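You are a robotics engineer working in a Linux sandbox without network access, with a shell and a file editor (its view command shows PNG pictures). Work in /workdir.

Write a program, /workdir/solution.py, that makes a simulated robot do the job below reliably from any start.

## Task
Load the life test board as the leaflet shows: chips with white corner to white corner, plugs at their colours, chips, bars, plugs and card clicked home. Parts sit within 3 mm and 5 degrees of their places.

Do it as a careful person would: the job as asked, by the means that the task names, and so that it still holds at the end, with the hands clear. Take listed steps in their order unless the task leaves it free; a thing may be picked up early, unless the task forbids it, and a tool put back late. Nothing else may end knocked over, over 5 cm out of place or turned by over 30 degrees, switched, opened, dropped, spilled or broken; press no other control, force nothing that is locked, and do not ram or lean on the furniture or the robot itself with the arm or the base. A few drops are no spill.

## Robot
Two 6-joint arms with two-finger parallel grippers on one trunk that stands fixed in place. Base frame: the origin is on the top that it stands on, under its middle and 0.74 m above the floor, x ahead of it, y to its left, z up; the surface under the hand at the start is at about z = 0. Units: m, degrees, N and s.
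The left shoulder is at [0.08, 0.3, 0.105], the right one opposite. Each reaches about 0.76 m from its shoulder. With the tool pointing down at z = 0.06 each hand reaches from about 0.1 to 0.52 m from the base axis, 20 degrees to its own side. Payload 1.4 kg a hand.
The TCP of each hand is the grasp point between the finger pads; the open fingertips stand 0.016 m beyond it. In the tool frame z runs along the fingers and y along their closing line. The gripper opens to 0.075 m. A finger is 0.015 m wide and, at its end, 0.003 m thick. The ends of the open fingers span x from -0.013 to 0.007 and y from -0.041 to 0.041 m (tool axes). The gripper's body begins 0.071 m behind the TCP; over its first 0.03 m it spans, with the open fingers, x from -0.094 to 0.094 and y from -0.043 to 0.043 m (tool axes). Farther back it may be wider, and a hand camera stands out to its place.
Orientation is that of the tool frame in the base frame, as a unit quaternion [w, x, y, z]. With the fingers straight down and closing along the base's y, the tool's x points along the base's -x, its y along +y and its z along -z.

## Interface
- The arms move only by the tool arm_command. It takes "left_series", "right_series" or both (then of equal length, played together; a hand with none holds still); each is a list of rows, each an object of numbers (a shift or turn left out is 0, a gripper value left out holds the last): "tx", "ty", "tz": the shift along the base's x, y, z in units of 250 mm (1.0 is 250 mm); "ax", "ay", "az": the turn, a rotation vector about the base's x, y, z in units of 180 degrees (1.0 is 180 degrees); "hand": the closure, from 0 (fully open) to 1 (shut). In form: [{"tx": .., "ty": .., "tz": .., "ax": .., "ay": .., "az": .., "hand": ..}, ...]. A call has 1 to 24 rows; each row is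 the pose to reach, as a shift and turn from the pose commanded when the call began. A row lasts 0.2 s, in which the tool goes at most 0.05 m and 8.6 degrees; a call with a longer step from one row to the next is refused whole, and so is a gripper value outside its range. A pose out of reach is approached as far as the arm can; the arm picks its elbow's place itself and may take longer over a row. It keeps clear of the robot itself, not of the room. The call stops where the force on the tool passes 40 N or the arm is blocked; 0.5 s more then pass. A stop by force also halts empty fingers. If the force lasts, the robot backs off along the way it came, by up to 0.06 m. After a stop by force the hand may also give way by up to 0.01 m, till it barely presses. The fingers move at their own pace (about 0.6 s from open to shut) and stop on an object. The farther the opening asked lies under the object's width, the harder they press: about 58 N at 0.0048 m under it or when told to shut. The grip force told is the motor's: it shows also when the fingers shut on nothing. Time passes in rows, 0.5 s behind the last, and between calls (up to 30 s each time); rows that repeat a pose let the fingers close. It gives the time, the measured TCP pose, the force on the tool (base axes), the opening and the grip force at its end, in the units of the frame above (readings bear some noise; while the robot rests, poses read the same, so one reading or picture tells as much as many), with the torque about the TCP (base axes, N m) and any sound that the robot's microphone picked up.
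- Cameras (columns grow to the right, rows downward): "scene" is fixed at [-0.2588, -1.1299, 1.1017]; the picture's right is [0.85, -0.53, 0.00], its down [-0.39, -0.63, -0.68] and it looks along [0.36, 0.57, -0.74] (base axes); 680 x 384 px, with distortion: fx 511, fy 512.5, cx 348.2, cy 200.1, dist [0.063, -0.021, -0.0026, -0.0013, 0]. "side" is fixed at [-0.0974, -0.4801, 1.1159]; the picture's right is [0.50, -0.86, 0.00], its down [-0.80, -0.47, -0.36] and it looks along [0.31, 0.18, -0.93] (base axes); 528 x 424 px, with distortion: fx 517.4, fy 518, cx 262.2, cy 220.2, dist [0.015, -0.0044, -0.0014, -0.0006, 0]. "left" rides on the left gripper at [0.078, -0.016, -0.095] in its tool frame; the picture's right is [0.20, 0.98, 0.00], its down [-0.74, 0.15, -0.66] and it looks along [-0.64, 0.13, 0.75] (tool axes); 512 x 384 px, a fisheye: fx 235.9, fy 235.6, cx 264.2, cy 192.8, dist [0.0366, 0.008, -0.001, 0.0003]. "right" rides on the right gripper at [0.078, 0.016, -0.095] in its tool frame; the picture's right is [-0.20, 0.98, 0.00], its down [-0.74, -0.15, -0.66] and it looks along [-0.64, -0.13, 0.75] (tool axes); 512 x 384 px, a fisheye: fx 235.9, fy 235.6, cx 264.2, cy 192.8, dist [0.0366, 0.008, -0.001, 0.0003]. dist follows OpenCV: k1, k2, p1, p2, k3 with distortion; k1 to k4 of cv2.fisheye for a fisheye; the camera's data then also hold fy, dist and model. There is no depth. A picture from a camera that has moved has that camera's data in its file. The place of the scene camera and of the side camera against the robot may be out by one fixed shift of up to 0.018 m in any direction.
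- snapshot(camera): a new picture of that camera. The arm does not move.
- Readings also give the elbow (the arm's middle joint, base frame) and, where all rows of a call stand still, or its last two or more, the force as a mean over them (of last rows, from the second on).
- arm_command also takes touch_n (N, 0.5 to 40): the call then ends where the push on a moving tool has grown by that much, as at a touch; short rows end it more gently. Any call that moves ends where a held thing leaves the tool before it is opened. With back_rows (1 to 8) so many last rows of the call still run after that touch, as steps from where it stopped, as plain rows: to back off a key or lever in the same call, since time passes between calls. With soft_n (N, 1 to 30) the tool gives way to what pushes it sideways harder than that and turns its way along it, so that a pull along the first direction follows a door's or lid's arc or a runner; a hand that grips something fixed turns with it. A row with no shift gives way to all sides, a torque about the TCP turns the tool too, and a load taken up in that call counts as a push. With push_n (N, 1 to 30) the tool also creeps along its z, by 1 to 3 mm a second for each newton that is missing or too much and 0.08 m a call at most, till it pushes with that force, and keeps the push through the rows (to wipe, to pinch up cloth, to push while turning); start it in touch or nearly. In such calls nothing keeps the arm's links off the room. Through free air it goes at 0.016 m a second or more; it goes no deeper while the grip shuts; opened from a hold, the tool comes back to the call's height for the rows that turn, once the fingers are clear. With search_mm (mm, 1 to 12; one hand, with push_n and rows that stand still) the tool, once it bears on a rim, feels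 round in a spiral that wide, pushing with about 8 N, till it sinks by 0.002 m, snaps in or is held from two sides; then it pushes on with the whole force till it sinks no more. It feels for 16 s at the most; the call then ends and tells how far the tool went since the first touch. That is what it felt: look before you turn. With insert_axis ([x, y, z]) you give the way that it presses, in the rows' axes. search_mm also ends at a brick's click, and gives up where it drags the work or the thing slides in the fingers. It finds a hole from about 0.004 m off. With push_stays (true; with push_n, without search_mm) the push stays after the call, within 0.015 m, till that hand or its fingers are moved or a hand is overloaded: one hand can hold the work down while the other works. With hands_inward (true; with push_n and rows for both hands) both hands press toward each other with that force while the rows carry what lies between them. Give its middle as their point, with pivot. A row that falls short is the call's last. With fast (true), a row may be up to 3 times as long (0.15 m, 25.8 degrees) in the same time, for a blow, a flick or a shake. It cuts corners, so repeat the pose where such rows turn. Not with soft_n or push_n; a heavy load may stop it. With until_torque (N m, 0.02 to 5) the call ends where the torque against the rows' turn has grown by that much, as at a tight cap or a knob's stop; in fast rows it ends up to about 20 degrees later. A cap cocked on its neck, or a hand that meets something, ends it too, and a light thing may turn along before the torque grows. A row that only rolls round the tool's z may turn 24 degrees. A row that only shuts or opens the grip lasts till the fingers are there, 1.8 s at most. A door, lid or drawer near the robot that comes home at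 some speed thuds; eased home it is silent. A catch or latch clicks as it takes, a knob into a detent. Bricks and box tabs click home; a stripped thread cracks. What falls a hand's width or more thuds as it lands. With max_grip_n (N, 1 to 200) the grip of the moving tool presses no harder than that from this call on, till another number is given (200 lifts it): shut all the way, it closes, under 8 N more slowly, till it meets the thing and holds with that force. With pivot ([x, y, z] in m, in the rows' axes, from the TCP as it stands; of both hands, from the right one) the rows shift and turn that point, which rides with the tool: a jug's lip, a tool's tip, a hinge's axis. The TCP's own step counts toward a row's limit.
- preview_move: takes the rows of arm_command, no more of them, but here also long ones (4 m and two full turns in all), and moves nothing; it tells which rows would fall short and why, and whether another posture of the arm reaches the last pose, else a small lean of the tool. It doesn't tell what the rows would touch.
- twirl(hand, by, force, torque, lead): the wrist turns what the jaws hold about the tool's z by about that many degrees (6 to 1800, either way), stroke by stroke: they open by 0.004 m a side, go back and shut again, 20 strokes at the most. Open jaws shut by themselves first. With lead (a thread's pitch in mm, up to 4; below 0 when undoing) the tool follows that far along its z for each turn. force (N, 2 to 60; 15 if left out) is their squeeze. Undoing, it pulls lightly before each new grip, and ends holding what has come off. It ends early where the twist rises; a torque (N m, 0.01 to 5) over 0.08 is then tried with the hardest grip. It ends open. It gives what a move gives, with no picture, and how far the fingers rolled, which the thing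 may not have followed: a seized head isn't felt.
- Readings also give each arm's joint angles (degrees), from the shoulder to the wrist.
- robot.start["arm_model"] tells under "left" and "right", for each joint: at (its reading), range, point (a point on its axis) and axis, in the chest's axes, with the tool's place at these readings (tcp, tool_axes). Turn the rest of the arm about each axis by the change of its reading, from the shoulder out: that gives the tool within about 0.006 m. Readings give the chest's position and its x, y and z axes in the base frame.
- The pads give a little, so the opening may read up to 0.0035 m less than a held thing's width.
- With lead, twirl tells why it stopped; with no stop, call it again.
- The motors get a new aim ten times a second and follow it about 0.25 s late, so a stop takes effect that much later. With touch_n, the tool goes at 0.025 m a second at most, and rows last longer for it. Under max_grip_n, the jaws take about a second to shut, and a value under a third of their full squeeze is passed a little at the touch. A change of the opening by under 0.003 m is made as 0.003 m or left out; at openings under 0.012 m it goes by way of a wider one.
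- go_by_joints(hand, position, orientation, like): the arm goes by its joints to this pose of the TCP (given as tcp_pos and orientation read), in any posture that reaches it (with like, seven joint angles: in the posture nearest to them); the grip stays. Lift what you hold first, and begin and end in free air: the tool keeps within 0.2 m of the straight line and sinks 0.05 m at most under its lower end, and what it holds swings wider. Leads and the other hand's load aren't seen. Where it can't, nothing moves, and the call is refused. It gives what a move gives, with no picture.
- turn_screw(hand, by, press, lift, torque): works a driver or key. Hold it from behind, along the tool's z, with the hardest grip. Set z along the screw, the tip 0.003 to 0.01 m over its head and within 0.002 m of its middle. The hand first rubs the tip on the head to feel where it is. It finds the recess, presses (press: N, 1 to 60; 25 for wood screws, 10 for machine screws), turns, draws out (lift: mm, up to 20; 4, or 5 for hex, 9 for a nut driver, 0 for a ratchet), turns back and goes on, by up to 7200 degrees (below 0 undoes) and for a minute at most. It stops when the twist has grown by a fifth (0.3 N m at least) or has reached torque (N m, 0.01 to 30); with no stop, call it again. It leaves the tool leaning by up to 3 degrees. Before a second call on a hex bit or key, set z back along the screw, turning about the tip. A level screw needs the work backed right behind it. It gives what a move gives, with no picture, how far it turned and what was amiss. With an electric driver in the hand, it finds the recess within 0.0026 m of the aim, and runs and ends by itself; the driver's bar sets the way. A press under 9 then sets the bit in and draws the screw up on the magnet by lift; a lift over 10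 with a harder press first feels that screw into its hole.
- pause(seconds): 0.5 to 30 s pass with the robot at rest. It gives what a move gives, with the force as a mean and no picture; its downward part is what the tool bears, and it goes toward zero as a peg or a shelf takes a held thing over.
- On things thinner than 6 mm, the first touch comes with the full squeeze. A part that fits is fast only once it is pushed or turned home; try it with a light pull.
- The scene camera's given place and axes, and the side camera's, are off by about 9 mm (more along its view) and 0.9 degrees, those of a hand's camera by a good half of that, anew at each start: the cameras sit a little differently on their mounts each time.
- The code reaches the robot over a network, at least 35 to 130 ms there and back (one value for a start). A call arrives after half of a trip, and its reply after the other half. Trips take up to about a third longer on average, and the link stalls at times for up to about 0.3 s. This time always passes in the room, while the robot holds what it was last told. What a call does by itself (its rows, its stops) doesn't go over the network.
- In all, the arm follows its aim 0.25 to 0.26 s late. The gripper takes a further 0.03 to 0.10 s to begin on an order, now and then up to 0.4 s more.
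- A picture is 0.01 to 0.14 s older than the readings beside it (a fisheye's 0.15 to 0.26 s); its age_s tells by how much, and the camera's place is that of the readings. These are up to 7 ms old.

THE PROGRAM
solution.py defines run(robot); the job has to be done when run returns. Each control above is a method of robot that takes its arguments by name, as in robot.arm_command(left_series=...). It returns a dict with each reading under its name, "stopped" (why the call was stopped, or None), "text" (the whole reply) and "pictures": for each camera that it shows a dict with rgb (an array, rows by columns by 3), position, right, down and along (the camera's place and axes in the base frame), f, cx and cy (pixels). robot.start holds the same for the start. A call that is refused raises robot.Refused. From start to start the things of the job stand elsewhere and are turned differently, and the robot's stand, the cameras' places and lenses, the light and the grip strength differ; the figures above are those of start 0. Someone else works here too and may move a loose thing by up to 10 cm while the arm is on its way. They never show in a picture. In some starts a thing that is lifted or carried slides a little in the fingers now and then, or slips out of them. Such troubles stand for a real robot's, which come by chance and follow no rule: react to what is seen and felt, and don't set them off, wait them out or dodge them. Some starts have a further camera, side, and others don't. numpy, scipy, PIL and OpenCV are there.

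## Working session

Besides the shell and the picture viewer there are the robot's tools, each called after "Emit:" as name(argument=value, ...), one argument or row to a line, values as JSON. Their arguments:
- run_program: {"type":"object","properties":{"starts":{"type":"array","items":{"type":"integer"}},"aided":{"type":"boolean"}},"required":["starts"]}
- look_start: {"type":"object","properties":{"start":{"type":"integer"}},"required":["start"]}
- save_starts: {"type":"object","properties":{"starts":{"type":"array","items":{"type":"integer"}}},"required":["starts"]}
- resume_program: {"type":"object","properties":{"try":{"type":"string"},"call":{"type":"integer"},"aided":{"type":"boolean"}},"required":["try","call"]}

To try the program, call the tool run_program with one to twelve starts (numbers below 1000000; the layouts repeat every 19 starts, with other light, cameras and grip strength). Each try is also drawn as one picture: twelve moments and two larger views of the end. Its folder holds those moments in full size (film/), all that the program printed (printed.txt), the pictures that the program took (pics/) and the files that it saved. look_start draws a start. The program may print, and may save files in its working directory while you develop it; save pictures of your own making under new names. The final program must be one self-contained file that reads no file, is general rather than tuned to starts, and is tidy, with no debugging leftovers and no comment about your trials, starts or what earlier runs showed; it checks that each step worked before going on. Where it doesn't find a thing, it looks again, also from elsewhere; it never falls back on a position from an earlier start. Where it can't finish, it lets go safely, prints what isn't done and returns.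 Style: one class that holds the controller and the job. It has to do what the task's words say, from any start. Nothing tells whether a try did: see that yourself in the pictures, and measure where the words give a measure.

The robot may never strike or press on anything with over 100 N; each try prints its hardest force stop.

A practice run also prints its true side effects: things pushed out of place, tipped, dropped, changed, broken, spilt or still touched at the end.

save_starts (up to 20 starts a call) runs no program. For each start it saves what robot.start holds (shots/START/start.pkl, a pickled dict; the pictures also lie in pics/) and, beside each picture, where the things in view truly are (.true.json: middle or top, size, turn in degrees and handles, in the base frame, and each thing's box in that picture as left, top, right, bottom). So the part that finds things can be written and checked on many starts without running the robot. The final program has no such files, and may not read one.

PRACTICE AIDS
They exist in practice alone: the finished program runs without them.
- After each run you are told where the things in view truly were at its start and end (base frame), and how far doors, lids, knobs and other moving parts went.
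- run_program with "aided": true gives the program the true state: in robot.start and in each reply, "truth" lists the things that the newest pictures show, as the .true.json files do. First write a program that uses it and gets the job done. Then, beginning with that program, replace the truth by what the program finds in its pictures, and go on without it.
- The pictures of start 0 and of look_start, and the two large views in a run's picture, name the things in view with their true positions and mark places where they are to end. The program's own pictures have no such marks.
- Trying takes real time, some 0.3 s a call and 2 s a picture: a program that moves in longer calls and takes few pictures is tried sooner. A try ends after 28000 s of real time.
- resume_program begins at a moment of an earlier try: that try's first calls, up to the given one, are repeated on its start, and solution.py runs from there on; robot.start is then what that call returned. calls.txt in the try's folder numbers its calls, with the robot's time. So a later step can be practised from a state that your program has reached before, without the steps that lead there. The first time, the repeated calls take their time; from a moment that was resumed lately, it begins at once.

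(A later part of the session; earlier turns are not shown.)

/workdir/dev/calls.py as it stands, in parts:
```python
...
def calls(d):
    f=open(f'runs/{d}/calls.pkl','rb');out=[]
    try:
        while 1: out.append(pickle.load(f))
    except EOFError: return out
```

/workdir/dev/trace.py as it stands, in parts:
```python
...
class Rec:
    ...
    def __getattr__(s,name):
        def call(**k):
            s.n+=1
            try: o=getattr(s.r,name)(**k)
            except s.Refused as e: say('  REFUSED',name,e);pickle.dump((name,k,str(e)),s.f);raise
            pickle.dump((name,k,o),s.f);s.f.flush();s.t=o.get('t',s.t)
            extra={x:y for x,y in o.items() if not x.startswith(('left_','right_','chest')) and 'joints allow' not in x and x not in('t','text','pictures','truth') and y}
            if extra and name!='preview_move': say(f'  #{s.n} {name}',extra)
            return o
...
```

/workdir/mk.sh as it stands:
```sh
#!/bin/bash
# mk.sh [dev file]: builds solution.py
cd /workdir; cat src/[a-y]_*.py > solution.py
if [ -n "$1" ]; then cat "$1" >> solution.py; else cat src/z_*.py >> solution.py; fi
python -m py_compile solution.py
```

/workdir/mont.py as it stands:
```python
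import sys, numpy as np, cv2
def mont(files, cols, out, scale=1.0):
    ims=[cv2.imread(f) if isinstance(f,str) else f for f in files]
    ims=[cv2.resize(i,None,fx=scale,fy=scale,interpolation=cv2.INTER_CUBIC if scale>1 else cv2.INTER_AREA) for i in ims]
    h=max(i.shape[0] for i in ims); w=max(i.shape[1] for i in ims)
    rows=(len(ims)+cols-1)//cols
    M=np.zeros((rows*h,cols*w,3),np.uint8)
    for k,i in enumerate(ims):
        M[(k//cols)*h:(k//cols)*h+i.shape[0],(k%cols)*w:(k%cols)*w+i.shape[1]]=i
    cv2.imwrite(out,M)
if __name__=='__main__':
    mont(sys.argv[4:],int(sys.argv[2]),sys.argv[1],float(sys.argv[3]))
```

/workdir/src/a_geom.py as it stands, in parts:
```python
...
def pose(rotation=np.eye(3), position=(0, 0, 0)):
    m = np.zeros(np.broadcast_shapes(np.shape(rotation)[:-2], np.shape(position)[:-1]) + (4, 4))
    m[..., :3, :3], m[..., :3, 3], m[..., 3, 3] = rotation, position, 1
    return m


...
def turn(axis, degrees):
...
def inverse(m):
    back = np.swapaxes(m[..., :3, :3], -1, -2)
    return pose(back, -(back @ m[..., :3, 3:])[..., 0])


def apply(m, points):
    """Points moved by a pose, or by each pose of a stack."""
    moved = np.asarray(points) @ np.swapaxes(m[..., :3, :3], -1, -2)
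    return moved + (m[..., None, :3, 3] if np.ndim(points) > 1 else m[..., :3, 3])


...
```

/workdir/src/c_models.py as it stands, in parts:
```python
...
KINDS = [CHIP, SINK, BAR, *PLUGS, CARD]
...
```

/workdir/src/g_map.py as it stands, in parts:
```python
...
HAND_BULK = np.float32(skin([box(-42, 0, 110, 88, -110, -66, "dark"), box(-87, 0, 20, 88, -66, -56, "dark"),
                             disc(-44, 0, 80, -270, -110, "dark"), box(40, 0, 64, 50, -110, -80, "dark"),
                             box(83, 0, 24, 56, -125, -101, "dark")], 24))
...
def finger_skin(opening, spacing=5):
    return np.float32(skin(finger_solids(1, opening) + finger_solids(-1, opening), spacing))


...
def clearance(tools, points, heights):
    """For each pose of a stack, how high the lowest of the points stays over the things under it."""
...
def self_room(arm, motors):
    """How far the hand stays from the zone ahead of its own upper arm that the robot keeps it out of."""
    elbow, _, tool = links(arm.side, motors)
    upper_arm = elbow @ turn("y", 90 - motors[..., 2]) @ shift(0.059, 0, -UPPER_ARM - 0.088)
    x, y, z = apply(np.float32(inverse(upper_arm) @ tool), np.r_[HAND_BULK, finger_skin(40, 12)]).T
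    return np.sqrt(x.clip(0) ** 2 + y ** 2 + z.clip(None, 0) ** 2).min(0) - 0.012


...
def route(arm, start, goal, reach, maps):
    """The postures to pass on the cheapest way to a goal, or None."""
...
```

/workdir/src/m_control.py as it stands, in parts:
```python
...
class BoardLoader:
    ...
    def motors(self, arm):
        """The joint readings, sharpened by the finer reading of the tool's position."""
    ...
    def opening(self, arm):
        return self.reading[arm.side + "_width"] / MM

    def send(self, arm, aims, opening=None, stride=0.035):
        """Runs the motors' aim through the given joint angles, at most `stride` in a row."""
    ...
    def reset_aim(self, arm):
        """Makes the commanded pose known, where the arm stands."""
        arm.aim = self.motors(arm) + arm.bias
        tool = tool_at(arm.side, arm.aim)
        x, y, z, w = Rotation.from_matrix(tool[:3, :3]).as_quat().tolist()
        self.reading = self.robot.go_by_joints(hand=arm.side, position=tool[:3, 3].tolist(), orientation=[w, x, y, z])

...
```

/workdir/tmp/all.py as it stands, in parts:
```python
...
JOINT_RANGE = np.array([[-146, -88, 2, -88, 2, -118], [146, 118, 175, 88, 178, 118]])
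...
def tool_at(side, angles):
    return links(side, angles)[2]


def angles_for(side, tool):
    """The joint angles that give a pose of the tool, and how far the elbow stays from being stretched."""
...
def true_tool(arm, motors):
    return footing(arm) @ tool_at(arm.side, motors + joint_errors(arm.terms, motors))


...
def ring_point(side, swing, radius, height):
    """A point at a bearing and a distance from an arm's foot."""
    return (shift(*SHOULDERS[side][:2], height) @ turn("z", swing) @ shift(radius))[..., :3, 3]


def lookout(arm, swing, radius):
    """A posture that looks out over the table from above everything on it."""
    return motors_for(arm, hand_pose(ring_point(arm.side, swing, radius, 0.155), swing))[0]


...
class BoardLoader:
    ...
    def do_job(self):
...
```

```bash
cd /workdir && grep -v "glide\|fit_held\|refind\|over_seat\|push\|labels" runs/014_start25/trace.txt | cut -c1-170 | head -130
```

```text
#42 t57 survey board (240,-51,0,y-90) leaflet (540,25,0,y-92) chi(142,119,10,y-118)0.75 chi(178,186,9,y-118)0.75 chi(106,54,12,y62)0.74 hea(367,383,1,y41)0.84 hea(313,225
#42 t57 plan chip (142,119,10,y-118) price 15.8 right skew30 open65 w40 tilt 8>7 to (295,-350,0,y-150) spot
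#46 TROUBLE Trouble('the part needs another grip') < do_job step pick
#47 t76 plan chip (140,123,10,y-119) price 3.0 left skew0 open58 w40 tilt 0>0 to (256,29,22,y-90) seat
#53 TROUBLE Trouble('the part needs another grip') < do_job step pick
#54 t96 plan chip (143,117,9,y-118) price inf left skew0 open58 w40 tilt 41>41 to (256,29,22,y-90) seat
#54 t96 plan chip (178,186,9,y-118) price 10.5 left skew0 open58 w40 tilt 14>14 to (295,315,0,y-30) spot
#68 t113 plan chip (180,185,9,y-118) price 10.5 left held w40 tilt 15>14 to (295,315,0,y30) spot
#76 t127 plan chip (143,117,9,y-118) price inf left skew0 open58 w40 tilt 41>41 to (256,29,22,y-90) seat
#76 t127 plan chip (295,315,0,y30) price 4.7 left skew0 open58 w40 tilt 0>0 to (256,-51,22,y-90) seat
#90 t143 plan chip (296,315,-1,y30) price 3.8 left held w40 tilt 1>1 to (256,29,22,y-90) seat
#110 t168 check_seated chip [1. -0.9 1. -4.5 1.5 0.1] m0.75 clicks 0
#122 t186 check_seated chip [1.3 -1.1 -0.5 -5.5 0.9 -1.3] m0.79 clicks 0
#122 t186 plan chip (143,117,9,y-118) price inf left skew0 open58 w40 tilt 41>41 to (256,-51,22,y-90) seat
#122 t186 plan chip (106,54,12,y62) price 1.8 right skew0 open58 w40 tilt 0>0 to (256,-131,22,y-90) seat
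#128 TROUBLE Trouble('the part needs another grip') < do_job step pick
#129 t207 plan chip (143,117,9,y-118) price inf left skew0 open58 w40 tilt 41>41 to (256,-51,22,y-90) seat
#129 t207 plan chip (106,56,11,y-118) price 2.4 left skew0 open58 w40 tilt 1>0 to (256,-51,22,y-90) seat
#135 TROUBLE Trouble('the part needs another grip') < do_job step pick
#136 t229 plan chip (143,117,9,y-118) price inf left skew0 open58 w40 tilt 41>41 to (256,-51,22,y-90) seat
#136 t229 plan chip (107,50,9,y-119) price 10.5 right skew0 open50 w40 tilt 1>0 to (295,-350,0,y-150) spot
#153 t257 plan chip (105,56,11,y-118) price 7.8 right held w40 tilt 1>0 to (295,-350,0,y180) spot
#161 t270 plan chip (143,117,9,y-118) price inf left skew0 open58 w40 tilt 41>41 to (256,-51,22,y-90) seat
#161 t270 plan chip (295,-350,0,y180) price 3.6 right skew0 open58 w40 tilt 0>0 to (256,-51,22,y-90) seat
#175 t286 plan chip (297,-348,0,y-180) price 1.1 right held w40 tilt 3>2 to (256,-131,22,y-90) seat
#195 t310 check_seated chip [-0.3 1. 0.1 -1.1 -0. -0.] m0.97 clicks 0
 #201 arm_command {'heard': 'snap'}
#205 t324 check_seated chip [-0.5 0.9 -1.2 -1.1 -0.3 -0.1] m1.00 clicks 1
#205 t324 plan chip (143,117,9,y-118) price inf left skew0 open58 w40 tilt 41>41 to (256,-51,22,y-90) seat
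#244 t372 survey board (240,-50,0,y-90) leaflet (543,42,0,y-83) chi(256,29,22,y-90)0.86 chi(256,-131,22,y-90)0.88 chi(142,120,10,y-118)0.74 hea(367,383,1,y41)0.84 hea(313
#244 t372 plan chip (142,120,10,y-118) price 17.5 left skew30 open65 w40 tilt 6>7 to (295,315,0,y-30) spot
#259 t399 plan chip (142,121,9,y-118) price inf left held w40 tilt 42>41 to (256,-50,22,y-90) seat
#267 t408 plan chip (142,134,10,y-89) price 2.7 right skew0 open58 w40 tilt 2>0 to (256,-50,22,y-90) seat
#273 TROUBLE Trouble('the part needs another grip') < do_job step pick
#274 t428 plan chip (140,134,9,y-89) price 9.9 right skew0 open58 w40 tilt 21>21 to (295,-350,0,y-120) spot
#277 TROUBLE Trouble('the part needs another grip') < do_job step pick
#278 t435 plan chip (141,135,10,y-89) price 3.6 left skew0 open50 w40 tilt 0>0 to (256,-50,22,y-90) seat
#284 TROUBLE Trouble('the part needs another grip') < do_job step pick
#285 t453 plan chip (140,131,9,y-89) price 14.0 left skew0 open58 w40 tilt 7>7 to (295,315,0,y-60) spot
#288 TROUBLE Trouble('the part needs another grip') < do_job step pick
#289 t462 plan chip (141,133,9,y-90) price 12.4 right skew0 open58 w40 tilt 14>14 to (295,-350,0,y-120) spot
#295 TROUBLE Trouble('the part needs another grip') < do_job step pick
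#296 t482 plan heat sink (367,383,1,y41) price 1.3 left skew0 open62 w44 tilt 0>0 to (256,30,31,y90) seat
#312 t508 plan heat sink (366,385,3,y40) price 0.9 left held w44 tilt 1>0 to (256,30,31,y90) seat
#334 t533 check_seated heat sink [-0.5 -0.1 2.8 6.2 0.2 -0.2] m0.88 clicks 0
#334 t533 plan heat sink (313,225,0,y96) price 1.5 left skew0 open62 w44 tilt 7>7 to (256,-50,31,y90) seat
#348 t548 plan heat sink (313,228,1,y96) price 1.2 left held w44 tilt 8>7 to (256,-50,31,y90) seat
#370 t572 check_seated heat sink [0.2 0.5 -4.6 -0. 0.3 -0.6] m0.78 clicks 0
#370 t572 plan heat sink (378,-50,-0,y111) price 1.9 right skew0 open62 w44 tilt 7>7 to (256,-130,31,y90) seat
#387 t600 plan heat sink (379,-48,-1,y111) price 0.9 right held w44 tilt 6>6 to (256,-130,31,y90) seat
#409 t625 check_seated heat sink [0.6 -0.4 1. -0. 0.3 0.] m0.85 clicks 0
#409 t625 plan clamp bar (229,-498,-1,y97) price 1.3 right skew0 open34 w16 tilt 1>0 to (256,-130,57,y90) seat
#423 t641 plan clamp bar (228,-499,0,y97) price 1.0 right held w16 tilt 0>0 to (256,-130,57,y90) seat
 #441 arm_command {'heard': 'snap'}
#451 t676 check_seated clamp bar [0.5 -0.6 -0.3 -1. 0.9 -0.] m0.95 clicks 1
#463 t692 check_seated clamp bar [0.5 -0.6 -0.3 -0.9 0.5 -0.1] m0.91 clicks 1
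#463 t692 plan clamp bar (411,-297,0,y143) price 1.3 right skew0 open34 w16 tilt 7>7 to (256,-50,57,y90) seat
#477 t707 plan clamp bar (413,-295,-0,y144) price 1.0 right held w16 tilt 7>7 to (256,-50,57,y90) seat
 #494 arm_command {'heard': 'snap'}
#505 t742 check_seated clamp bar [0.3 -0.3 0.7 -0.4 0.4 -0.] m0.91 clicks 1
#517 t760 check_seated clamp bar [0.3 -0.5 0.1 -0.6 0.9 -0.1] m0.98 clicks 1
#517 t760 plan clamp bar (389,-215,-0,y80) price 1.7 right skew0 open34 w16 tilt 7>7 to (256,30,57,y90) seat
#531 t774 plan clamp bar (391,-215,-1,y80) price 1.4 right held w16 tilt 8>7 to (256,30,57,y90) seat
#559 t811 check_seated clamp bar [1.3 -0.5 1.9 3.8 -0.2 -1.1] m0.88 clicks 0
#572 t832 check_seated clamp bar [1.4 -0.3 1.4 5.2 -0.5 -0.7] m0.91 clicks 0
#572 t832 plan white plug (78,-160,6,y30) price 24.8 right skew15 open41 w26 tilt 20>20 to (365,-123,7,y180) spot
 #573 arm_command {'stopped': "stopped in row 16 (right hand): the arm was blocked (arm near the robot's body); the commanded pose is now the measured one", 'stops so far
 #574 go_by_joints {'stops so far': 1}
#574 TROUBLE Trouble("stopped in row 16 (right hand): the arm was blocked (arm near the robot's body); the commanded pose is now the measured one") < do_job step pick go_
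 #575 arm_command {'stops so far': 1}
#575 t840 plan white plug (78,-160,6,y30) price 27.7 right skew15 open41 w26 tilt 20>20 to (365,-123,7,y180) spot
 #576 arm_command {'right hand out of reach, approached as far as the arm can': "row 2 (row 2: the arm would meet the robot's body; short by 0.018 m and 2.0 degrees)", 's
 #577 go_by_joints {'stops so far': 1}
#577 TROUBLE Trouble('a pose is out of reach') < do_job step pick go_to travel send
 #578 arm_command {'stops so far': 1}
#578 t844 plan white plug (78,-160,6,y30) price 28.6 right skew15 open41 w26 tilt 20>20 to (269,-366,7,y-150) spot
 #579 arm_command {'right hand out of reach, approached as far as the arm can': "row 2 (row 2: the arm would meet the robot's body; short by 0.016 m and 1.0 degrees)", 's
 #580 go_by_joints {'stops so far': 1}
#580 TROUBLE Trouble('a pose is out of reach') < do_job step pick go_to travel send
 #581 arm_command {'stops so far': 1}
#581 t849 plan white plug (78,-160,6,y30) price 29.1 right skew15 open41 w26 tilt 20>20 to (365,-123,7,y180) spot
 #582 arm_command {'right hand out of reach, approached as far as the arm can': "row 2 (row 2: the arm would meet the robot's body; short by 0.018 m and 1.0 degrees)", 's
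 #583 go_by_joints {'stops so far': 1}
#583 TROUBLE Trouble('a pose is out of reach') < do_job step pick go_to travel send
 #584 arm_command {'stops so far': 1}
#584 t853 plan white plug (78,-160,6,y30) price 32.3 right skew30 open49 w26 tilt 20>20 to (365,-123,7,y180) spot
 #585 arm_command {'right hand out of reach, approached as far as the arm can': "row 3 (row 3: the arm would meet the robot's body; short by 0.017 m and 5.0 degrees)", 's
 #586 go_by_joints {'stops so far': 1}
#586 TROUBLE Trouble('a pose is out of reach') < do_job step pick go_to travel send
 #587 arm_command {'stops so far': 1}
#587 t858 plan white plug (78,-160,6,y30) price 35.4 right skew15 open41 w26 tilt 20>20 to (365,-123,7,y180) spot
 #588 arm_command {'right hand out of reach, approached as far as the arm can': "row 2 (row 2: the arm would meet the robot's body; short by 0.017 m and 3.0 degrees)", 's
 #589 go_by_joints {'stops so far': 1}
#589 TROUBLE Trouble('a pose is out of reach') < do_job step pick go_to travel send
 #590 arm_command {'stops so far': 1}
#590 t862 plan yellow plug (151,-112,6,y-95) price 19.0 left skew15 open41 w26 tilt 35>55 to (365,-105,0,y0) spot
 #591 arm_command {'stops so far': 1}
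 #592 arm_command {'stops so far': 1}
 #593 arm_command {'stops so far': 1}
 #594 arm_command {'stops so far': 1}
 #595 pause {'stops so far': 1}
#596 TROUBLE Trouble('the part needs another grip') < do_job step pick
 #597 arm_command {'stops so far': 1}
#597 t887 plan yellow plug (155,-111,5,y-96) price 21.9 left skew0 open44 w26 tilt 8>7 to (304,264,7,y-150) spot
 #598 arm_command {'stops so far': 1}
 #599 pause {'stops so far': 1}
 #601 arm_command {'stops so far': 1}
 #602 arm_command {'stops so far': 1}
 #603 pause {'stops so far': 1}
 #605 arm_command {'stops so far': 1}
 #606 arm_command {'stops so far': 1}
 #607 arm_command {'stops so far': 1}
 #608 arm_command {'stops so far': 1}
 #609 arm_command {'stops so far': 1}
 #610 pause {'stops so far': 1}
#611 t906 plan yellow plug (154,-112,2,y-95) price 20.5 left held w26 tilt 7>8 to (330,333,7,y0) spot
 #612 arm_command {'stops so far': 1}
 #613 pause {'stops so far': 1}
 #615 arm_command {'stops so far': 1}
 #616 arm_command {'stops so far': 1}
 #617 arm_command {'stops so far': 1}
 #618 arm_command {'stops so far': 1}
 #619 arm_command {'stops so far': 1}
#619 t920 plan yellow plug (330,333,7,y0) price 14.8 left skew0 open44 w26 tilt 35>55 to (330,315,0,y30) spot
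 #620 arm_command {'stops so far': 1}
 #621 arm_command {'stops so far': 1}
 #622 pause {'stops so far': 1}
 #624 arm_command {'stops so far': 1}
 #625 arm_command {'stops so far': 1}
 #626 pause {'stops so far': 1}
```

```bash
cd /workdir && sed -i "s/x not in('t','text','pictures','truth')/x not in('t','text','pictures','truth','stops so far')/" dev/trace.py; grep -v "glide\|stops so far': 1}$\|labels" runs/014_start25/trace.txt | awk -F'[# ]' '$2>619 || ($2==""&&$3>619)' | cut -c1-150 | grep -v refind | head -90
```

```text
#634 t940 fit_held [0.6 -0. 0.5 4.3 0.4 0.1] w25.1 m0.97
#634 t940 plan yellow plug (332,337,6,y-0) price 20.8 left held w26 tilt 32>31 to (181,264,7,y150) spot
#637 t948 fit_held [-0. 0. -0. 0. 0. 0.] w25.1 m0.47
#642 t957 plan yellow plug (181,264,7,y150) price 15.0 left skew0 open44 w26 tilt 35>55 to (330,315,0,y150) spot
#656 t972 fit_held [0.6 -0.7 -0.7 3.4 0.1 -0.] w25.1 m0.83
#656 t972 plan yellow plug (184,262,5,y163) price 20.0 left held w26 tilt 33>32 to (304,264,7,y-150) spot
#659 t977 fit_held [0.8 -1.1 -0.8 3.9 -0.2 -0.] w25.1 m0.87
#664 t984 plan yellow plug (304,264,7,y-150) price 14.2 left skew0 open44 w26 tilt 49>41 to (260,175,0,y0) spot
#679 t1006 fit_held [-0.1 0.4 -0.3 -1. -0.2 0.2] w25.1 m0.83
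#679 t1006 plan yellow plug (302,263,8,y-150) price 9.4 left held w26 tilt 49>40 to (295,280,0,y0) spot
#683 t1018 fit_held [-0. 0.6 -0.6 -1.3 -0.1 -0.1] w25.1 m0.83
#688 t1024 plan yellow plug (295,280,0,y0) price 2.8 left skew0 open44 w26 tilt 7>7 to (189,-50,18,y90) seat
#703 t1044 fit_held [0.3 0.3 2.2 -0.6 -0.3 -0.1] w25.1 m0.80
#703 t1044 plan yellow plug (299,283,-2,y-0) price 2.0 left held w26 tilt 6>7 to (189,-50,18,y-90) seat
#706 t1050 fit_held [0.2 0.4 2. -0.3 -0.3 -0.6] w25.1 m0.89
#706 t1050 over_seat [-4.6 -13.2 34.2 -1.1 -0.7 0.] m0.89
#710 t1053 fit_held [0.4 0.4 2.1 -0. -0.6 -0.3] w25.1 m0.90
#710 t1053 over_seat [-5.6 -7. 14.1 0.2 0.5 -0.1] m0.90
#715 t1058 fit_held [0.3 0.2 1.7 0.6 -0. -0.5] w25.1 m0.86
#715 t1058 over_seat [-3. -0.4 5.2 1. 0.8 0.1] m0.86
#718 t1061 fit_held [0.3 0. 1.9 0.2 -0. -0.4] w25.1 m0.91
#718 t1061 over_seat [-3.1 -0.5 5.3 0.7 0.6 -0.] m0.91
#719 t1063 push 10N off [-1.9 0.4 -0.4] F [1.3, 0.2, 8.6]
#720 t1065 push 18N off [-2.4 1.3 -1.6] F [-1.8, -1.2, 17.1]
#721 t1067 push 25N off [-2.7 4.1 -4.] F [-0.9, -0.1, 22.0]
#722 t1069 push 31N off [-3.7 4.8 -8.] F [0.2, -0.8, 27.1]
#723 t1070 push 36N off [-3.3 5.5 -8.7] F [-1.3, -1.9, 31.5]
#725 t1077 push 0N off [-0.7 -0.2 1.1] F [0.1, 0.2, 1.3]
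#727 t1078 fit_held [0.2 0.1 2. 0.4 0.2 -0.1] w25.1 m0.86
#727 t1078 over_seat [-3.2 -0.4 5.3 1. 0.5 0.3] m0.86
#732 t1087 check_seated yellow plug [0.3 0.7 3.2 -4.7 0.1 -1.6] m0.27 clicks 0
#736 t1093 push 10N off [-1.9 6.1 -15.5] F [0.5, -0.3, 1.4]
#737 t1094 push 18N off [-2.7 8.1 -20.] F [-0.7, 2.0, 8.1]
#738 t1096 push 25N off [-2.7 8.3 -20.7] F [0.1, -0.5, 14.5]
#739 t1098 push 31N off [-2.6 8.4 -21.5] F [0.4, -0.3, 20.6]
#740 t1099 push 36N off [-3.1 10.2 -23.2] F [-0.5, -1.4, 25.9]
#741 t1104 push 0N off [-0.3 2.5 -8.7] F [-0.2, 1.7, -1.3]
#744 t1107 check_seated yellow plug [0. 1.2 3.4 -1.5 1.1 -0.8] m0.33 clicks 0
#744 t1107 plan red plug (261,-409,6,y-116) price 19.1 right skew0 open46 w28 tilt 1>0 to (304,-334,7,y-30) spot
#760 t1133 fit_held [0.6 0.3 0.3 -0.3 0.2 -4.3] w27.0 m0.89
#760 t1133 plan red plug (262,-410,5,y-116) price 18.5 right held w28 tilt 6>4 to (304,-334,7,y-30) spot
#763 t1139 fit_held [1.2 -0.6 0.4 0.2 0.4 -0.4] w27.0 m0.95
#768 t1146 plan red plug (304,-334,7,y-30) price 13.9 right skew0 open44 w26 tilt 49>41 to (260,-350,0,y180) spot
#782 t1164 fit_held [0.2 0.2 1. -1.3 0.4 -0.7] w25.1 m0.86
#782 t1164 plan red plug (306,-331,7,y-30) price 8.7 right held w26 tilt 50>40 to (260,-350,0,y150) spot
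#786 t1177 fit_held [0.2 0.2 4.8 -2.5 0.4 -0.2] w25.1 m0.67
#791 t1183 plan red plug (260,-350,0,y150) price 1.7 right skew0 open44 w26 tilt 7>7 to (189,30,18,y90) seat
#806 t1204 fit_held [-0.5 -1.7 -0.7 0.6 0.2 0.4] w25.1 m0.83
#806 t1204 plan red plug (261,-353,-1,y149) price 1.2 right held w26 tilt 10>8 to (189,30,18,y90) seat
#809 t1210 fit_held [-0.2 0.3 1.6 2.4 0.4 0.4] w25.1 m0.76
#809 t1210 over_seat [-0.4 3.1 38.4 2.4 -0.6 -0.] m0.76
#813 t1214 fit_held [-0.3 -1.7 0.1 -1.4 0.1 -0.1] w25.1 m0.88
#813 t1214 over_seat [0. -1.6 14.6 -3.7 -0.3 -0.7] m0.88
#818 t1219 fit_held [-0.1 -1.8 0.2 -1.9 -0.2 0.1] w25.1 m0.86
#818 t1219 over_seat [0.9 -0.3 5.9 -0.6 -0.3 0.2] m0.86
#821 t1222 fit_held [-0.1 -2.2 -0.3 -1.6 -0.4 0.1] w25.1 m0.84
#821 t1222 over_seat [1. -0.9 5.3 0.4 -0.8 -0.2] m0.84
#822 t1223 push 10N off [0.5 -0.4 -0.4] F [0.2, 0.7, 9.9]
#823 t1225 push 18N off [0.8 -0.4 -1.2] F [-1.3, -1.1, 14.1]
#824 t1226 push 25N off [1.2 -0.6 -1.8] F [0.0, -2.0, 22.6]
#825 t1228 push 31N off [0.5 -2.5 -6.2] F [-0.7, 0.3, 27.3]
#826 t1229 push 36N off [-0.7 -2.8 -7.3] F [0.7, -1.5, 31.6]
#827 t1234 push 0N off [0.9 -0.1 0.5] F [0.0, 2.4, 1.3]
#829 t1235 fit_held [-0.1 -2.1 -0.2 -1.7 -0.6 -0.1] w25.1 m0.83
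#829 t1235 over_seat [1.1 -0.9 5.3 0.4 -1. -0.5] m0.83
#834 t1243 check_seated red plug [0.7 -0.9 4.6 3.3 2. -0.2] m0.27 clicks 0
#838 t1248 push 10N off [-2.5 -2.7 -12.9] F [-0.2, 0.1, 0.6]
#839 t1250 push 18N off [-3.7 -4.2 -20.] F [-0.9, -0.5, 5.9]
#840 t1251 push 25N off [-3.6 -4.3 -20.5] F [-1.4, 1.3, 14.4]
#841 t1253 push 31N off [-4.2 -4.8 -21.1] F [0.2, -0.1, 21.0]
#842 t1254 push 36N off [-4.8 -5.3 -22.] F [0.8, -0.3, 24.8]
#843 t1258 push 0N off [-1.4 1.3 -5.6] F [0.3, 1.2, 0.1]
#846 t1261 check_seated red plug [0.5 -1.9 3.5 -1.5 0.8 -0.6] m0.38 clicks 0
#846 t1261 plan pattern card (311,-281,3,y108) price 1.5 right skew0 open30 w12 tilt 6>7 to (256,-184,18,y90) seat
#860 t1277 fit_held [0.1 0.3 0.7 0. -0.1 1.3] w11.2 m0.78
#860 t1277 plan pattern card (314,-278,1,y108) price 1.1 right held w12 tilt 7>7 to (256,-184,18,y90) seat
#863 t1280 fit_held [-0.4 -0.8 0.2 -0.8 0.2 1.] w11.2 m0.83
#863 t1280 over_seat [1.9 -7.4 32.6 -1.2 -0.7 0.] m0.83
#867 t1283 fit_held [-0.3 0.3 0.7 0. 0.2 0.8] w11.2 m0.96
#867 t1283 over_seat [0.1 1.6 18.1 0.9 0. -0.4] m0.96
#872 t1288 fit_held [-0.3 0.1 0.6 -0.1 0.2 1.] w11.2 m0.86
#872 t1288 over_seat [-0.1 -0.2 7.2 0.2 0.2 0.] m0.86
#875 t1291 fit_held [-0.3 0.4 0.7 0.1 0.2 1.] w11.2 m0.79
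#875 t1291 over_seat [0. 0.1 7.6 -0.1 0. 0.] m0.79
#876 t1292 push 10N off [0.3 -0.8 -0.] F [0.4, -0.3, 9.4]
#877 t1294 push 18N off [0.7 -1. -0.5] F [0.9, 0.5, 15.6]
#878 t1295 push 25N off [7.2 0.2 -7.6] F [2.3, -0.9, 15.3]
#879 t1296 push 31N off [7.9 -0.4 -8.4] F [-0.7, -1.6, 23.6]
#880 t1297 push 36N off [6.5 -1.1 -11.5] F [-0.3, -1.3, 25.0]
#881 t1300 push 0N off [2.9 0.1 -5.2] F [-0.8, 0.0, -2.1]
```

```bash
cd /workdir && awk -F'[# ]' '($2>89 && $2<123)' runs/014_start25/trace.txt | cut -c1-150; cat pre.py dev/calls.py
```

```text
#90 t143 fit_held [-0.1 1.3 -0.6 0.8 0.4 0.2] w38.7 m0.86
#90 t143 plan chip (296,315,-1,y30) price 3.8 left held w40 tilt 1>1 to (256,29,22,y-90) seat
#93 t150 fit_held [-0.3 1.7 -1. 0.4 0.2 -0.4] w38.7 m0.82
#93 t150 over_seat [-4.3 0.9 32.1 0.9 -0. -0.7] m0.82
#94 t152 glide free off [-0.4 -0.3 0.8] rot [0. -0.2 0.2] F [-0.7, -0.6, 0.9]
#95 t153 glide free off [-0.5 -0.2 0.5] rot [-0. -0.2 -0.] F [-0.3, 0.1, 0.7]
#97 t154 fit_held [-0.4 2.2 -1.5 0.7 0.8 -0.5] w38.7 m0.81
#97 t154 over_seat [0.3 -0.7 13.4 0.4 0.6 -0.1] m0.81
#98 t155 glide free off [-0.3 -1. 0.4] rot [0.1 -0.1 0.] F [-0.1, -0.7, 0.4]
#99 t156 glide free off [0.4 0.6 -0.4] rot [-0.1 -0. -0.1] F [0.3, 0.3, 1.2]
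#100 t157 glide touch off [-0.5 -0. 2.6] rot [-0.1 -0. 0.] F [0.6, -1.0, 4.5]
#102 t158 fit_held [-0.3 2.2 -1.4 0.7 0.8 -0.4] w38.7 m0.73
#102 t158 over_seat [-0.3 -0.3 2.5 0. 0.1 0.1] m0.73
#103 t160 glide touch off [0.2 0.6 4.3] rot [-0. 0. 0.1] F [-0.2, 0.6, 4.1]
#105 t161 fit_held [-0.4 2.2 -1.5 0.7 0.8 -0.5] w38.7 m0.76
#105 t161 over_seat [-0.3 -0.3 2.4 0. 0. -0.2] m0.76
#107 t164 glide touch off [-0.3 1.6 -4.6] rot [-0.3 0.2 0.2] F [0.2, 0.1, -1.5]
#110 t168 check_seated chip [1. -0.9 1. -4.5 1.5 0.1] m0.75 clicks 0
#111 t170 glide free off [-0.4 1.1 2.] rot [-0. -0. 0.] F [-0.2, 1.1, 0.1]
#112 t171 glide free off [-0.6 0.8 0.] rot [0. 0.1 -0.1] F [0.1, 0.0, 0.7]
#113 t172 glide touch off [0.4 -0.5 4.2] rot [0.1 -0.1 -0.] F [-0.8, 1.0, 3.1]
#114 t174 push 10N off [0.6 -0.1 -0.7] F [-0.2, -1.7, 9.3]
#115 t175 push 18N off [1. 0.4 -1.8] F [-0.6, -0.7, 19.5]
#116 t177 push 25N off [0.5 0.3 -2.5] F [-0.8, 0.3, 24.5]
#117 t178 push 31N off [0.1 2.9 -7.4] F [0.0, 0.1, 27.1]
#118 t179 push 36N off [-0.1 3. -7.9] F [-0.4, -0.6, 32.6]
#119 t184 push 0N off [0.6 -0.2 0.3] F [-1.3, 0.6, 3.0]
#120 t185 glide touch off [0.9 0.7 -4.4] rot [-0.1 0.5 -0.] F [0.5, -0.9, -1.4]
#122 t186 check_seated chip [1.3 -1.1 -0.5 -5.5 0.9 -1.3] m0.79 clicks 0
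#122 t186 plan chip (143,117,9,y-118) price inf left skew0 open58 w40 tilt 41>41 to (256,-51,22,y-90) seat
#122 t186 plan chip (106,54,12,y62) price 1.8 right skew0 open58 w40 tilt 0>0 to (256,-131,22,y-90) seat
import sys,glob,pickle,time,json; sys.path.insert(0,'/workdir')
_src=''.join(open(_f).read() for _f in sorted(glob.glob('/workdir/src/[a-z]_*.py')))
open('/workdir/tmp/all.py','w').write(_src)
exec(compile(_src,'/workdir/tmp/all.py','exec'))
from mont import mont
np.set_printoptions(precision=3,suppress=True,linewidth=170,legacy='1.25')
camT=camera_place
PCOL=dict(table=(150,130,90),green=(0,160,0),metal=(160,190,190),brown=(130,60,20),blue=(0,60,255),dark=(0,0,0),white=(255,255,255),red=(255,0,0),yellow=(255,255,0),orange=(255,130,0),purple=(200,0,200),paper=(200,200,160))
def paintimg(v):
    C=np.array([PCOL[n] for n in PAINTS],float)
    return (np.einsum('khw,kc->hwc',v.shares,C)+(1-v.shares.sum(0))[...,None]*np.array([0,255,255])).astype(np.uint8)[:,:,::-1]
def draw(v,items,sc=2,im=None,others=()):
    if im is None: im=cv2.resize((255*(v.rgb[:,:,::-1]/255)**.8).astype(np.uint8),None,fx=sc,fy=sc,interpolation=cv2.INTER_CUBIC)
    for k,(b,pl) in enumerate(items):
        e=visible_edges(v,b,pl,[x for j,x in enumerate(items) if j!=k]+list(others))
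        for u,l in zip(project(v,apply(pl,b.points[e.index])),e.lone):
            cv2.circle(im,tuple(int(t) for t in np.round(((u+.5)*sc-.5)*16)),14,(255,0,255) if l else (255,255,0),-1,cv2.LINE_AA,4)
    return im
import pickle
def calls(d):
    f=open(f'runs/{d}/calls.pkl','rb');out=[]
    try:
        while 1: out.append(pickle.load(f))
    except EOFError: return out
```

```bash
cd /workdir && cat > tmp/t25.py <<'E'
exec(open('pre.py').read())
from dev.calls import calls
C=calls('014_start25')
ims=[]
for n,(cx,cy) in [(105,(0,0)),(110,(0,0)),(718,(0,0)),(821,(0,0)),(834,(0,0)),(875,(0,0))]:
    k=n
    while C[k][0]!='snapshot': k-=1
    p=list(C[k][2]['pictures'].values())[0]
    im=(255*(p['rgb'][:,:,::-1]/255)**.7).astype(np.uint8)[70:290,140:390]
    ims.append(cv2.resize(im,None,fx=2,fy=2,interpolation=cv2.INTER_CUBIC))
cv2.imwrite('tmp/a.png',np.vstack([np.hstack(ims[:3]),np.hstack(ims[3:])]))
E
python tmp/t25.py; tail -12 runs/014_start25/trace.txt | cut -c1-150
```

```text
#894 t1314 push 25N off [5.2 4.8 -19.2] F [0.8, 1.9, 4.1]
 #895 arm_command {'stops so far': 1}
#895 t1316 push 31N off [7. 5.3 -25.9] F [-0.7, 3.0, 5.3]
 #896 arm_command {'stops so far': 1}
#896 t1317 push 36N off [8.2 5.6 -27.9] F [0.7, 4.5, 12.0]
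 #897 arm_command {'stops so far': 1}
#897 t1320 push 0N off [-0.8 2. -5.] F [0.1, 0.4, -1.5]
 #898 arm_command {'stops so far': 1}
#898 t1321 glide touch off [-0.3 0.6 -1.] rot [-0. -0. -0.] F [0.2, 0.2, -1.3]
 #899 pause {'stops so far': 1}
#900 t1322 check_seated pattern card [-3.4 2. -0.4 8.5 -4.4 2.2] m0.74 clicks 0
END cpu 141.018745314
```

View /workdir/tmp/a.png

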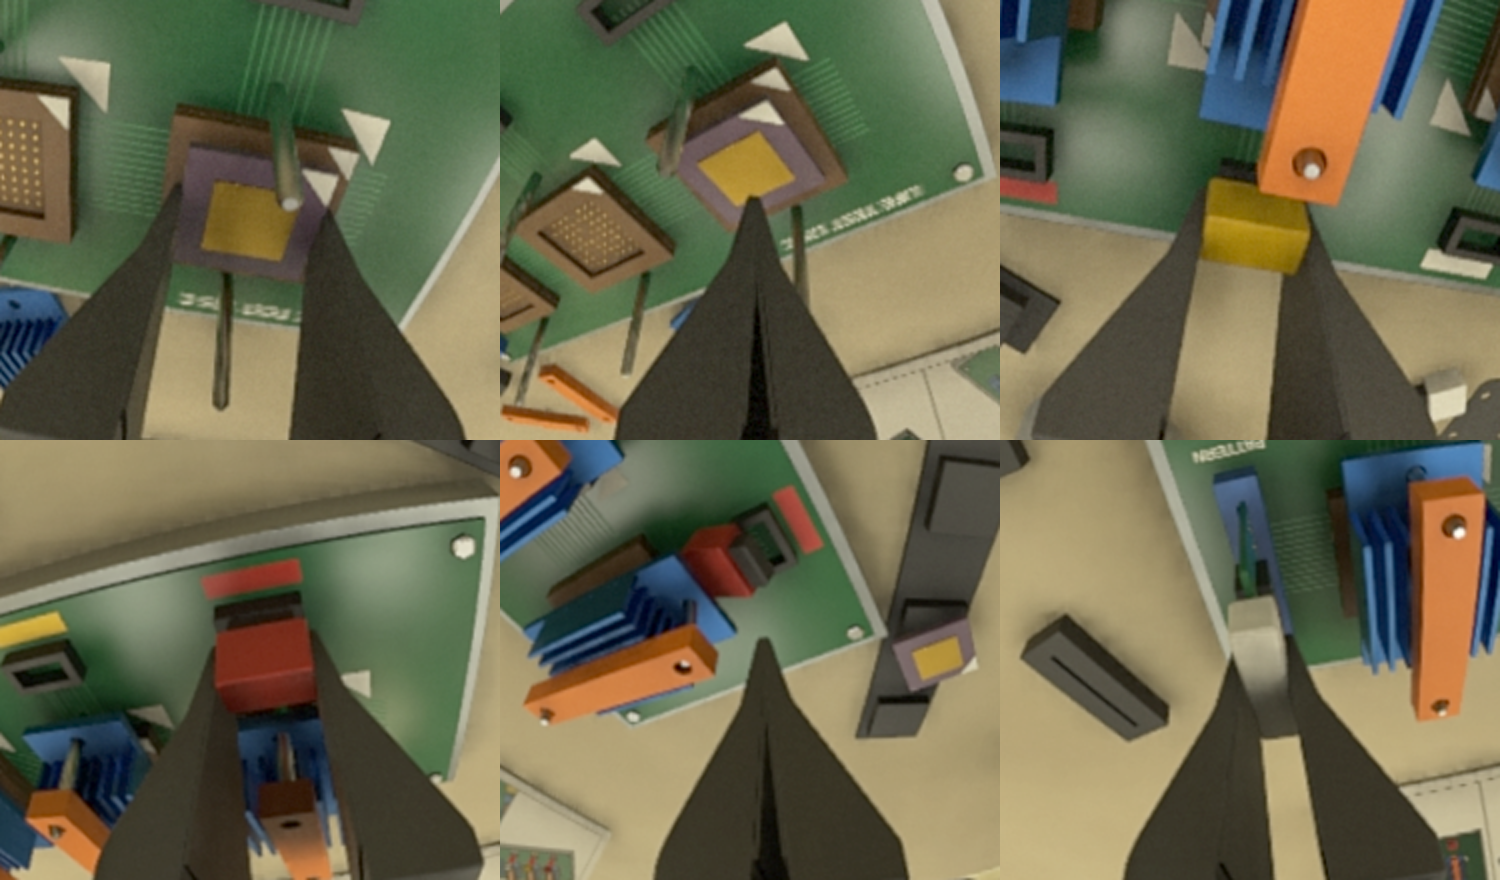

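```bash
cd /workdir && cat > dev/state.py <<'E'
import pickle,zlib,io
def _ids(): return {id(k):i for i,k in enumerate(KINDS)}
def dump_state(J):
    f=io.BytesIO();p=pickle.Pickler(f);ids=_ids();p.persistent_id=lambda o:ids.get(id(o))
    d={k:v for k,v in J.__dict__.items() if k not in('robot',)}
    d['reading']={k:v for k,v in d['reading'].items() if k!='pictures'}
    p.dump(d);return zlib.compress(f.getvalue(),1)
def load_state(run,n):
    f=open(f'/workdir/runs/{run}/states.pkl','rb');best=None
    try:
        while 1:
            k,b=pickle.load(f)
            if k<=n: best=(k,b)
    except EOFError: pass
    u=pickle.Unpickler(io.BytesIO(zlib.decompress(best[1])));u.persistent_load=lambda i:KINDS[i]
    J=BoardLoader.__new__(BoardLoader);J.__dict__.update(u.load());J.n=best[0];return J
E
cat > tmp/replay.py <<'E'
exec(open('pre.py').read());exec(open('dev/state.py').read())
from dev.calls import calls
run=sys.argv[1];C=calls(run);out=open(f'runs/{run}/states.pkl','wb')
class R:
    start=C[0];n=0
    class Refused(Exception):pass
    def __getattr__(s,name):
        def call(**k):
            s.n+=1;assert C[s.n][0]==name,(s.n,name);return C[s.n][2]
        return call
for name in('plan','travel'):
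    def mk(f):
        def g(self,*a,**k):
            self.args=a;pickle.dump((self.robot.n,dump_state(self)),out);out.flush()
            if self.robot.n>int(sys.argv[2]): sys.exit()
            return f(self,*a,**k)
        return g
    setattr(BoardLoader,name,mk(getattr(BoardLoader,name)))
BoardLoader(R()).do_job()
E
(OMP_NUM_THREADS=1 python tmp/replay.py 014_start19 274 & OMP_NUM_THREADS=1 python tmp/replay.py 014_start25 580; wait) 2>&1 | tail -5; ls -la runs/014_start*/states.pkl
```

```text
-rw-r--r-- 1 agent agent 1251076 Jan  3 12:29 runs/014_start19/states.pkl
-rw-r--r-- 1 agent agent 3582658 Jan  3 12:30 runs/014_start25/states.pkl
```

```bash
cd /workdir && cat > tmp/t26.py <<'E'
exec(open('pre.py').read());exec(open('dev/state.py').read())
from dev.calls import calls
for run,n in(('014_start19',86),('014_start19',118),('014_start19',273)):
    J=load_state(run,n);arm,goal=J.args[:2] if len(J.args)>1 else (J.arms[1],None)
    reach=finger_skin(round(J.opening(arm)))
    if arm.held: reach=np.r_[reach,apply(inverse(arm.held.grip),arm.held.kind.skin)]
    maps=J.maps(arm,arm.held,parked=False);m=J.motors(arm)[None];T=true_tool(arm,m)
    print(n,J.n,m,T[0,:3,3],clearance(T,reach,maps.tight),clearance(T,HAND_BULK,maps.tight),self_room(arm,m))
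C=calls('014_start25');J=load_state('014_start25',572);arm,goal=J.args[:2]
print(goal,self_room(arm,goal[None]),J.motors(arm),arm.bias)
reach=finger_skin(41);path=route(arm,J.motors(arm),goal,reach,J.maps(arm,None,False));print(path,self_room(arm,path))
for k in(573,574,575,576): print(C[k][0],C[k][2]['right_joint angles'],C[k][2]['right_tcp_pos'],self_room(arm,np.delete(C[k][2]['right_joint angles'],2)[None].astype(float)))
print(C[573][2]['text'][:900])
E
python tmp/t26.py
```

```text
86 86 [[-37.88    3.077 111.806  68.543  90.538  36.519]] [ 0.258 -0.43   0.082] [0.035] [0.076] [0.074]
118 118 [[ -9.779  -1.352 117.485  67.412  93.198 -10.695]] [ 0.257 -0.353  0.078] [0.031] [0.113] [0.021]
273 273 [[-68.443  54.12   40.286  78.108  80.944 -46.855]] [ 0.227 -0.763  0.054] [0.034] [0.105] [-0.004]
[100.691  -6.986 133.656  72.091 101.301 -31.198] [0.009] [57.976 21.541 78.616 67.664 89.72  -0.583] [-0.013 -0.22   0.048 -0.106 -0.156 -0.045]
[[ 63.231  -6.267 104.767  83.879  90.087 -26.567]
 [ 95.581 -18.711 122.307  86.286  96.482 -37.393]
 [100.691  -6.986 133.656  72.091 101.301 -31.198]] [0.04  0.019 0.009]
arm_command [98.7, -12.8, 0.0, 128.5, 78.8, 98.6, -33.7] [0.0911, -0.1796, 0.092] [0.013]
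go_by_joints [98.6, -12.8, 0.0, 128.5, 78.7, 98.6, -33.7] [0.0913, -0.1796, 0.092] [0.014]
arm_command [98.3, -14.2, 0.0, 123.8, 84.2, 98.6, -33.9] [0.092, -0.1795, 0.116] [0.019]
arm_command [99.4, -10.0, 0.0, 130.4, 76.1, 99.9, -32.5] [0.0927, -0.179, 0.0791] [0.013]
t: 837.7
left_tcp_pos: [0.0599, 0.5045, 0.1589]
left_orientation: [-0.008, 0.722, -0.692, -0.003]
left_wrist_force: [-0.5, 0.3, -0.4]
left_ft_torque: [0.0, 0.02, 0.01]
left_width: 0.0524
left_finger_force: 0.1
left_joint angles: [-90.8, -5.5, 0.0, 102.0, 82.6, 89.6, 1.8]
left_elbow: [0.0599, 0.295, 0.368]
right_tcp_pos: [0.0911, -0.1796, 0.092]
right_orientation: [0.066, 0.909, -0.391, 0.131]
right_wrist_force: [0.1, -0.1, -1.2]
right_ft_torque: [0.0, 0.0, -0.01]
right_width: 0.0412
right_finger_force: 0.0
right_joint angles: [98.7, -12.8, 0.0, 128.5, 78.8, 98.6, -33.7]
right_elbow: [0.0661, -0.3381, 0.3631]
right joints allow a turn about the tool's z of: [170.0, -80.0]
chest position: [0.0001, -0.0001, 0.1049]
chest axes: [[1.0, 0.0, 0.0], [0.0, 1.0, 0.0], [0.0, 0.0, 1.0]]
stops so far: 1
stopped in row 16 (right hand): the arm was blocked (arm near the robot's body); the commanded pos
```

```bash
cd /workdir && ls dev tmp runs/013* runs/013*/ | head -70; grep -rhoE "would (meet|touch)[a-z' ]*" runs/01[23]*/*.txt | sort | uniq -c; ls -t dev/*.py | head -5
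```

```text
dev:
ba.py
calls.py
cam0.py
crop.py
crude.py
e10.py
e2.py
e3.py
e4.py
e5.py
e6.py
e7.py
e8.py
e9.py
kin.py
lib0.py
models.py
off.py
show.py
state.py
trace.py

runs/013_start12:
calls.txt
film
film.png
pics
prev.pkl
printed.txt
solution.py

runs/013_start12/:
calls.txt
film
film.png
pics
prev.pkl
printed.txt
solution.py

tmp:
a.png
all.py
arm12.pkl
arm31.pkl
arm50.pkl
b.png
bound.pkl
c.png
cal19.pkl
cal20.pkl
cal21.pkl
cal22.pkl
cal23.pkl
cal24.pkl
cal25.pkl
cal26.pkl
cal27.pkl
cal28.pkl
finds19.pkl
finds21.pkl
finds24.pkl
finds25.pkl
fing.py
g19.png
g20.png
g21.png
g22.png
g23.png
     29 would meet the robot's body
dev/state.py
dev/trace.py
dev/e10.py
dev/calls.py
dev/e9.py
```

```bash
cd /workdir && cat dev/e10.py; ls -t tmp/*.py | head -6; sed -n 1,40p tmp/t23.py
```

```text
import pickle,re
def run(robot):
    J=BoardLoader(robot);a=J.arms[1];J.reset_aim(a);rng=np.random.default_rng(int(abs(a.first).sum()*1000));out=[]
    J.send(a,[lookout(a,0,.25)],40)
    start=tool_at('right',a.aim)
    def prev(tools):
        mv=np.c_[(tools[:,:3,3]-start[:3,3])/.25,Rotation.from_matrix(tools[:,:3,:3]@start[:3,:3].T).as_rotvec()/np.pi]
        try: return robot.preview_move(right_series=[dict(zip(("tx","ty","tz","ax","ay","az"),m)) for m in mv.tolist()])['text']
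        except Exception as e: return 'ERR'+str(e)
    while len(out)<1500:
        rs=np.linspace(.27,.04,24);sw=rng.uniform(-20,20)
        T=pose(position=ring_point('right',sw,rs,rng.uniform(-.01,.16)))@turn('z',sw+rng.uniform(-180,180))@turn('y',180-rng.uniform(-45,55))@turn('x',rng.normal()*4)
        q,st=angles_for('right',T);ok=np.minimum(q-JOINT_RANGE[0],JOINT_RANGE[1]-q).min(-1)>1
        if not ok[:12].all() or abs(q[0,5])>105: continue
        out.append(('foot',T,ok,prev(T)))
    pickle.dump(out,open('prev.pkl','wb'))
tmp/all.py
tmp/t26.py
tmp/replay.py
tmp/t25.py
tmp/t15.py
tmp/t24.py
exec(open("tmp/t22.py").read().split("K=int")[0])
def trial(name,pts):
    Q=apply(t2,pts*1000.);P=apply(t1,pts*1000.)
    def dist(A):
        d1=np.sqrt((Q[...,0]-A[0])**2+Q[...,1]**2+np.minimum(Q[...,2]-A[1],0)**2)-A[2]
        d2=np.sqrt((P[...,0]-A[3])**2+P[...,1]**2+np.maximum(P[...,2]-A[4],0)**2)-A[5]
        return np.stack([d1,d2],1).min(-1)
    for p0 in(np.array([40,-50,30,20,0,30.]),np.array([20,0,30,-20,0,60.])):
      p=least_squares(lambda p:np.r_[dist(p).min(1)+SH[:,0],(p-p0)*(.1,.1,9,.1,.1,9)],p0,loss='soft_l1',f_scale=2,max_nfev=30).x
      e=dist(p).min(1)+SH[:,0];print(name,p.round(),np.abs(e).mean().round(1),np.percentile(e,[0,1,5,25,50,75,95,99,100]).round(),np.bincount(dist(p).argmin(1)))
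trial('bulk+f',np.r_[HAND_BULK,finger_skin(40,12)])
trial('nowrist',np.r_[HAND_BULK[HAND_BULK[:,2]>-.13],finger_skin(40,12)])
for w in(28,43):
  b=[loft([(x,y,z) for x,y,z in((-94,-43,-66),(13,-43,-66),(13,43,-66),(-94,43,-66))],[(-94,-43,-110),(94,-w,-110),(94,w,-110),(-94,43,-110)],'dark'),disc(-44,0,80,-270,-110,'dark')]
  trial(f'hull{w}',np.r_[skin(b,16),finger_skin(40,12)])
```

```bash
cd /workdir && cat > dev/e11.py <<'E'
import pickle,re
def run(robot):
    J=BoardLoader(robot);a=J.arms[1];J.reset_aim(a);J.reset_aim(J.arms[0]);rng=np.random.default_rng(int(abs(a.first).sum()*1000));out=[]
    J.send(J.arms[0],[lookout(J.arms[0],0,.2),lookout(J.arms[0],100,.2),lookout(J.arms[0],100,.3)],40)
    J.send(a,[lookout(a,0,.2),lookout(a,40,.2),lookout(a,40,.25)],40)
    start=tool_at('right',a.aim)
    def prev(tools):
        mv=np.c_[(tools[:,:3,3]-start[:3,3])/.25,Rotation.from_matrix(tools[:,:3,:3]@start[:3,:3].T).as_rotvec()/np.pi]
        try: return robot.preview_move(right_series=[dict(zip(("tx","ty","tz","ax","ay","az"),m)) for m in mv.tolist()])['text']
        except Exception as e: return 'ERR'+str(e)
    while len(out)<900:
        sw=np.linspace(35,127,24);r=rng.uniform(.11,.48)
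        T=pose(position=ring_point('right',sw,r,rng.uniform(0,.16)))@turn('z',sw+rng.uniform(-110,110))@turn('y',180-rng.uniform(-35,45))@turn('x',rng.normal()*3)
        q,st=angles_for('right',T);ok=np.minimum(np.minimum(q-JOINT_RANGE[0],JOINT_RANGE[1]-q).min(-1),st)>1
        if not ok[:16].all() or abs(q[0,5])>105 or (r<.28 and self_room(a,q[:1])[0]<.008): continue
        out.append(('swing',T,ok,prev(T)))
    pickle.dump(out,open('prev.pkl','wb'))
E
./mk.sh dev/e11.py; sed -n 1,30p tmp/t22.py
```

```text
exec(open("pre.py").read());import re
P=pickle.load(open('runs/013_start12/prev.pkl','rb'));B=[];SH=[];FR=[]
for k,T,ok,txt in P:
    m=re.search(r'short: row ([\d, ]+) \(row (\d+): ([^;]*); short by ([\d.]+) m and ([\d.]+)',txt)
    if m and 'meet' in m.group(3):
        i=int(m.group(2))-1
        if i>0 and ok[:i+1].all(): B.append(T[i]);SH.append((float(m.group(4))*1000,float(m.group(5))));FR.append(T[i-1])
B=np.array(B);SH=np.array(SH);print(len(B),np.percentile(SH,[0,10,50,90,99],axis=0).T)
def frames(B):
    q=angles_for('right',B)[0]*(0,1,1,1,1,1)
    el,wr,tool=shift(*-SHOULDERS['right']-(.02,0,0))@np.array(links('right',q));tool[:,:3,3]*=1000
    return tool,inverse(turn('y',q[:,1]))@tool,q
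t1,t2,q=frames(B);f1,f2,_=frames(np.array(FR))
K=int(sys.argv[1]);rng=np.random.default_rng(int(sys.argv[2]))
def dist(p,t1=t1,t2=t2):
    S=p[:4*K].reshape(K,4);A=p[4*K:]
    P=apply(t1,S[:,:3]);Q=apply(t2,S[:,:3]);n=lambda *v:np.sqrt(sum(x*x for x in v))
    d1=n(Q[...,0]-A[0],Q[...,1],np.minimum(Q[...,2]-A[1],0))-36
    d2=n(P[...,0]-A[2],np.maximum(np.abs(P[...,1]-A[3])-A[4],0),P[...,2]-A[5])-A[6]
    d3=n(P[...,0]+20,P[...,1],np.maximum(P[...,2]-A[7],0))-A[8]
    return (np.stack([d1,d2,d3],1)-S[:,3]).reshape(len(P),-1)
S0=np.array([[80,16,-105,20],[-44,0,-130,45],[-10,25,-70,25],[-10,-25,-70,25],[-75,25,-75,25],[-75,-25,-75,25],[-5,20,-15,15],[-5,-20,-15,15],[-44,0,-210,45],[40,10,-90,15],[-30,25,-45,15],[-30,-25,-45,15]][:K],float)
best=None
for trial in range(5):
    p0=np.r_[(S0+rng.normal(size=(K,4))*(6,6,6,3)).ravel(),0,40,0,0,15,0,38,-50,38];p=p0
    for soft in(4,1.5,.5):
        def res(p):
            d=dist(p);m=d.min(1);return np.r_[m-soft*np.log(np.exp(-(d-m[:,None])/soft).sum(1))+SH[:,0],(p-p0)*.1]
        p=least_squares(res,p,loss='soft_l1',f_scale=2,max_nfev=25).x
    e=dist(p).min(1)+SH[:,0];c=np.abs(e).mean()
```

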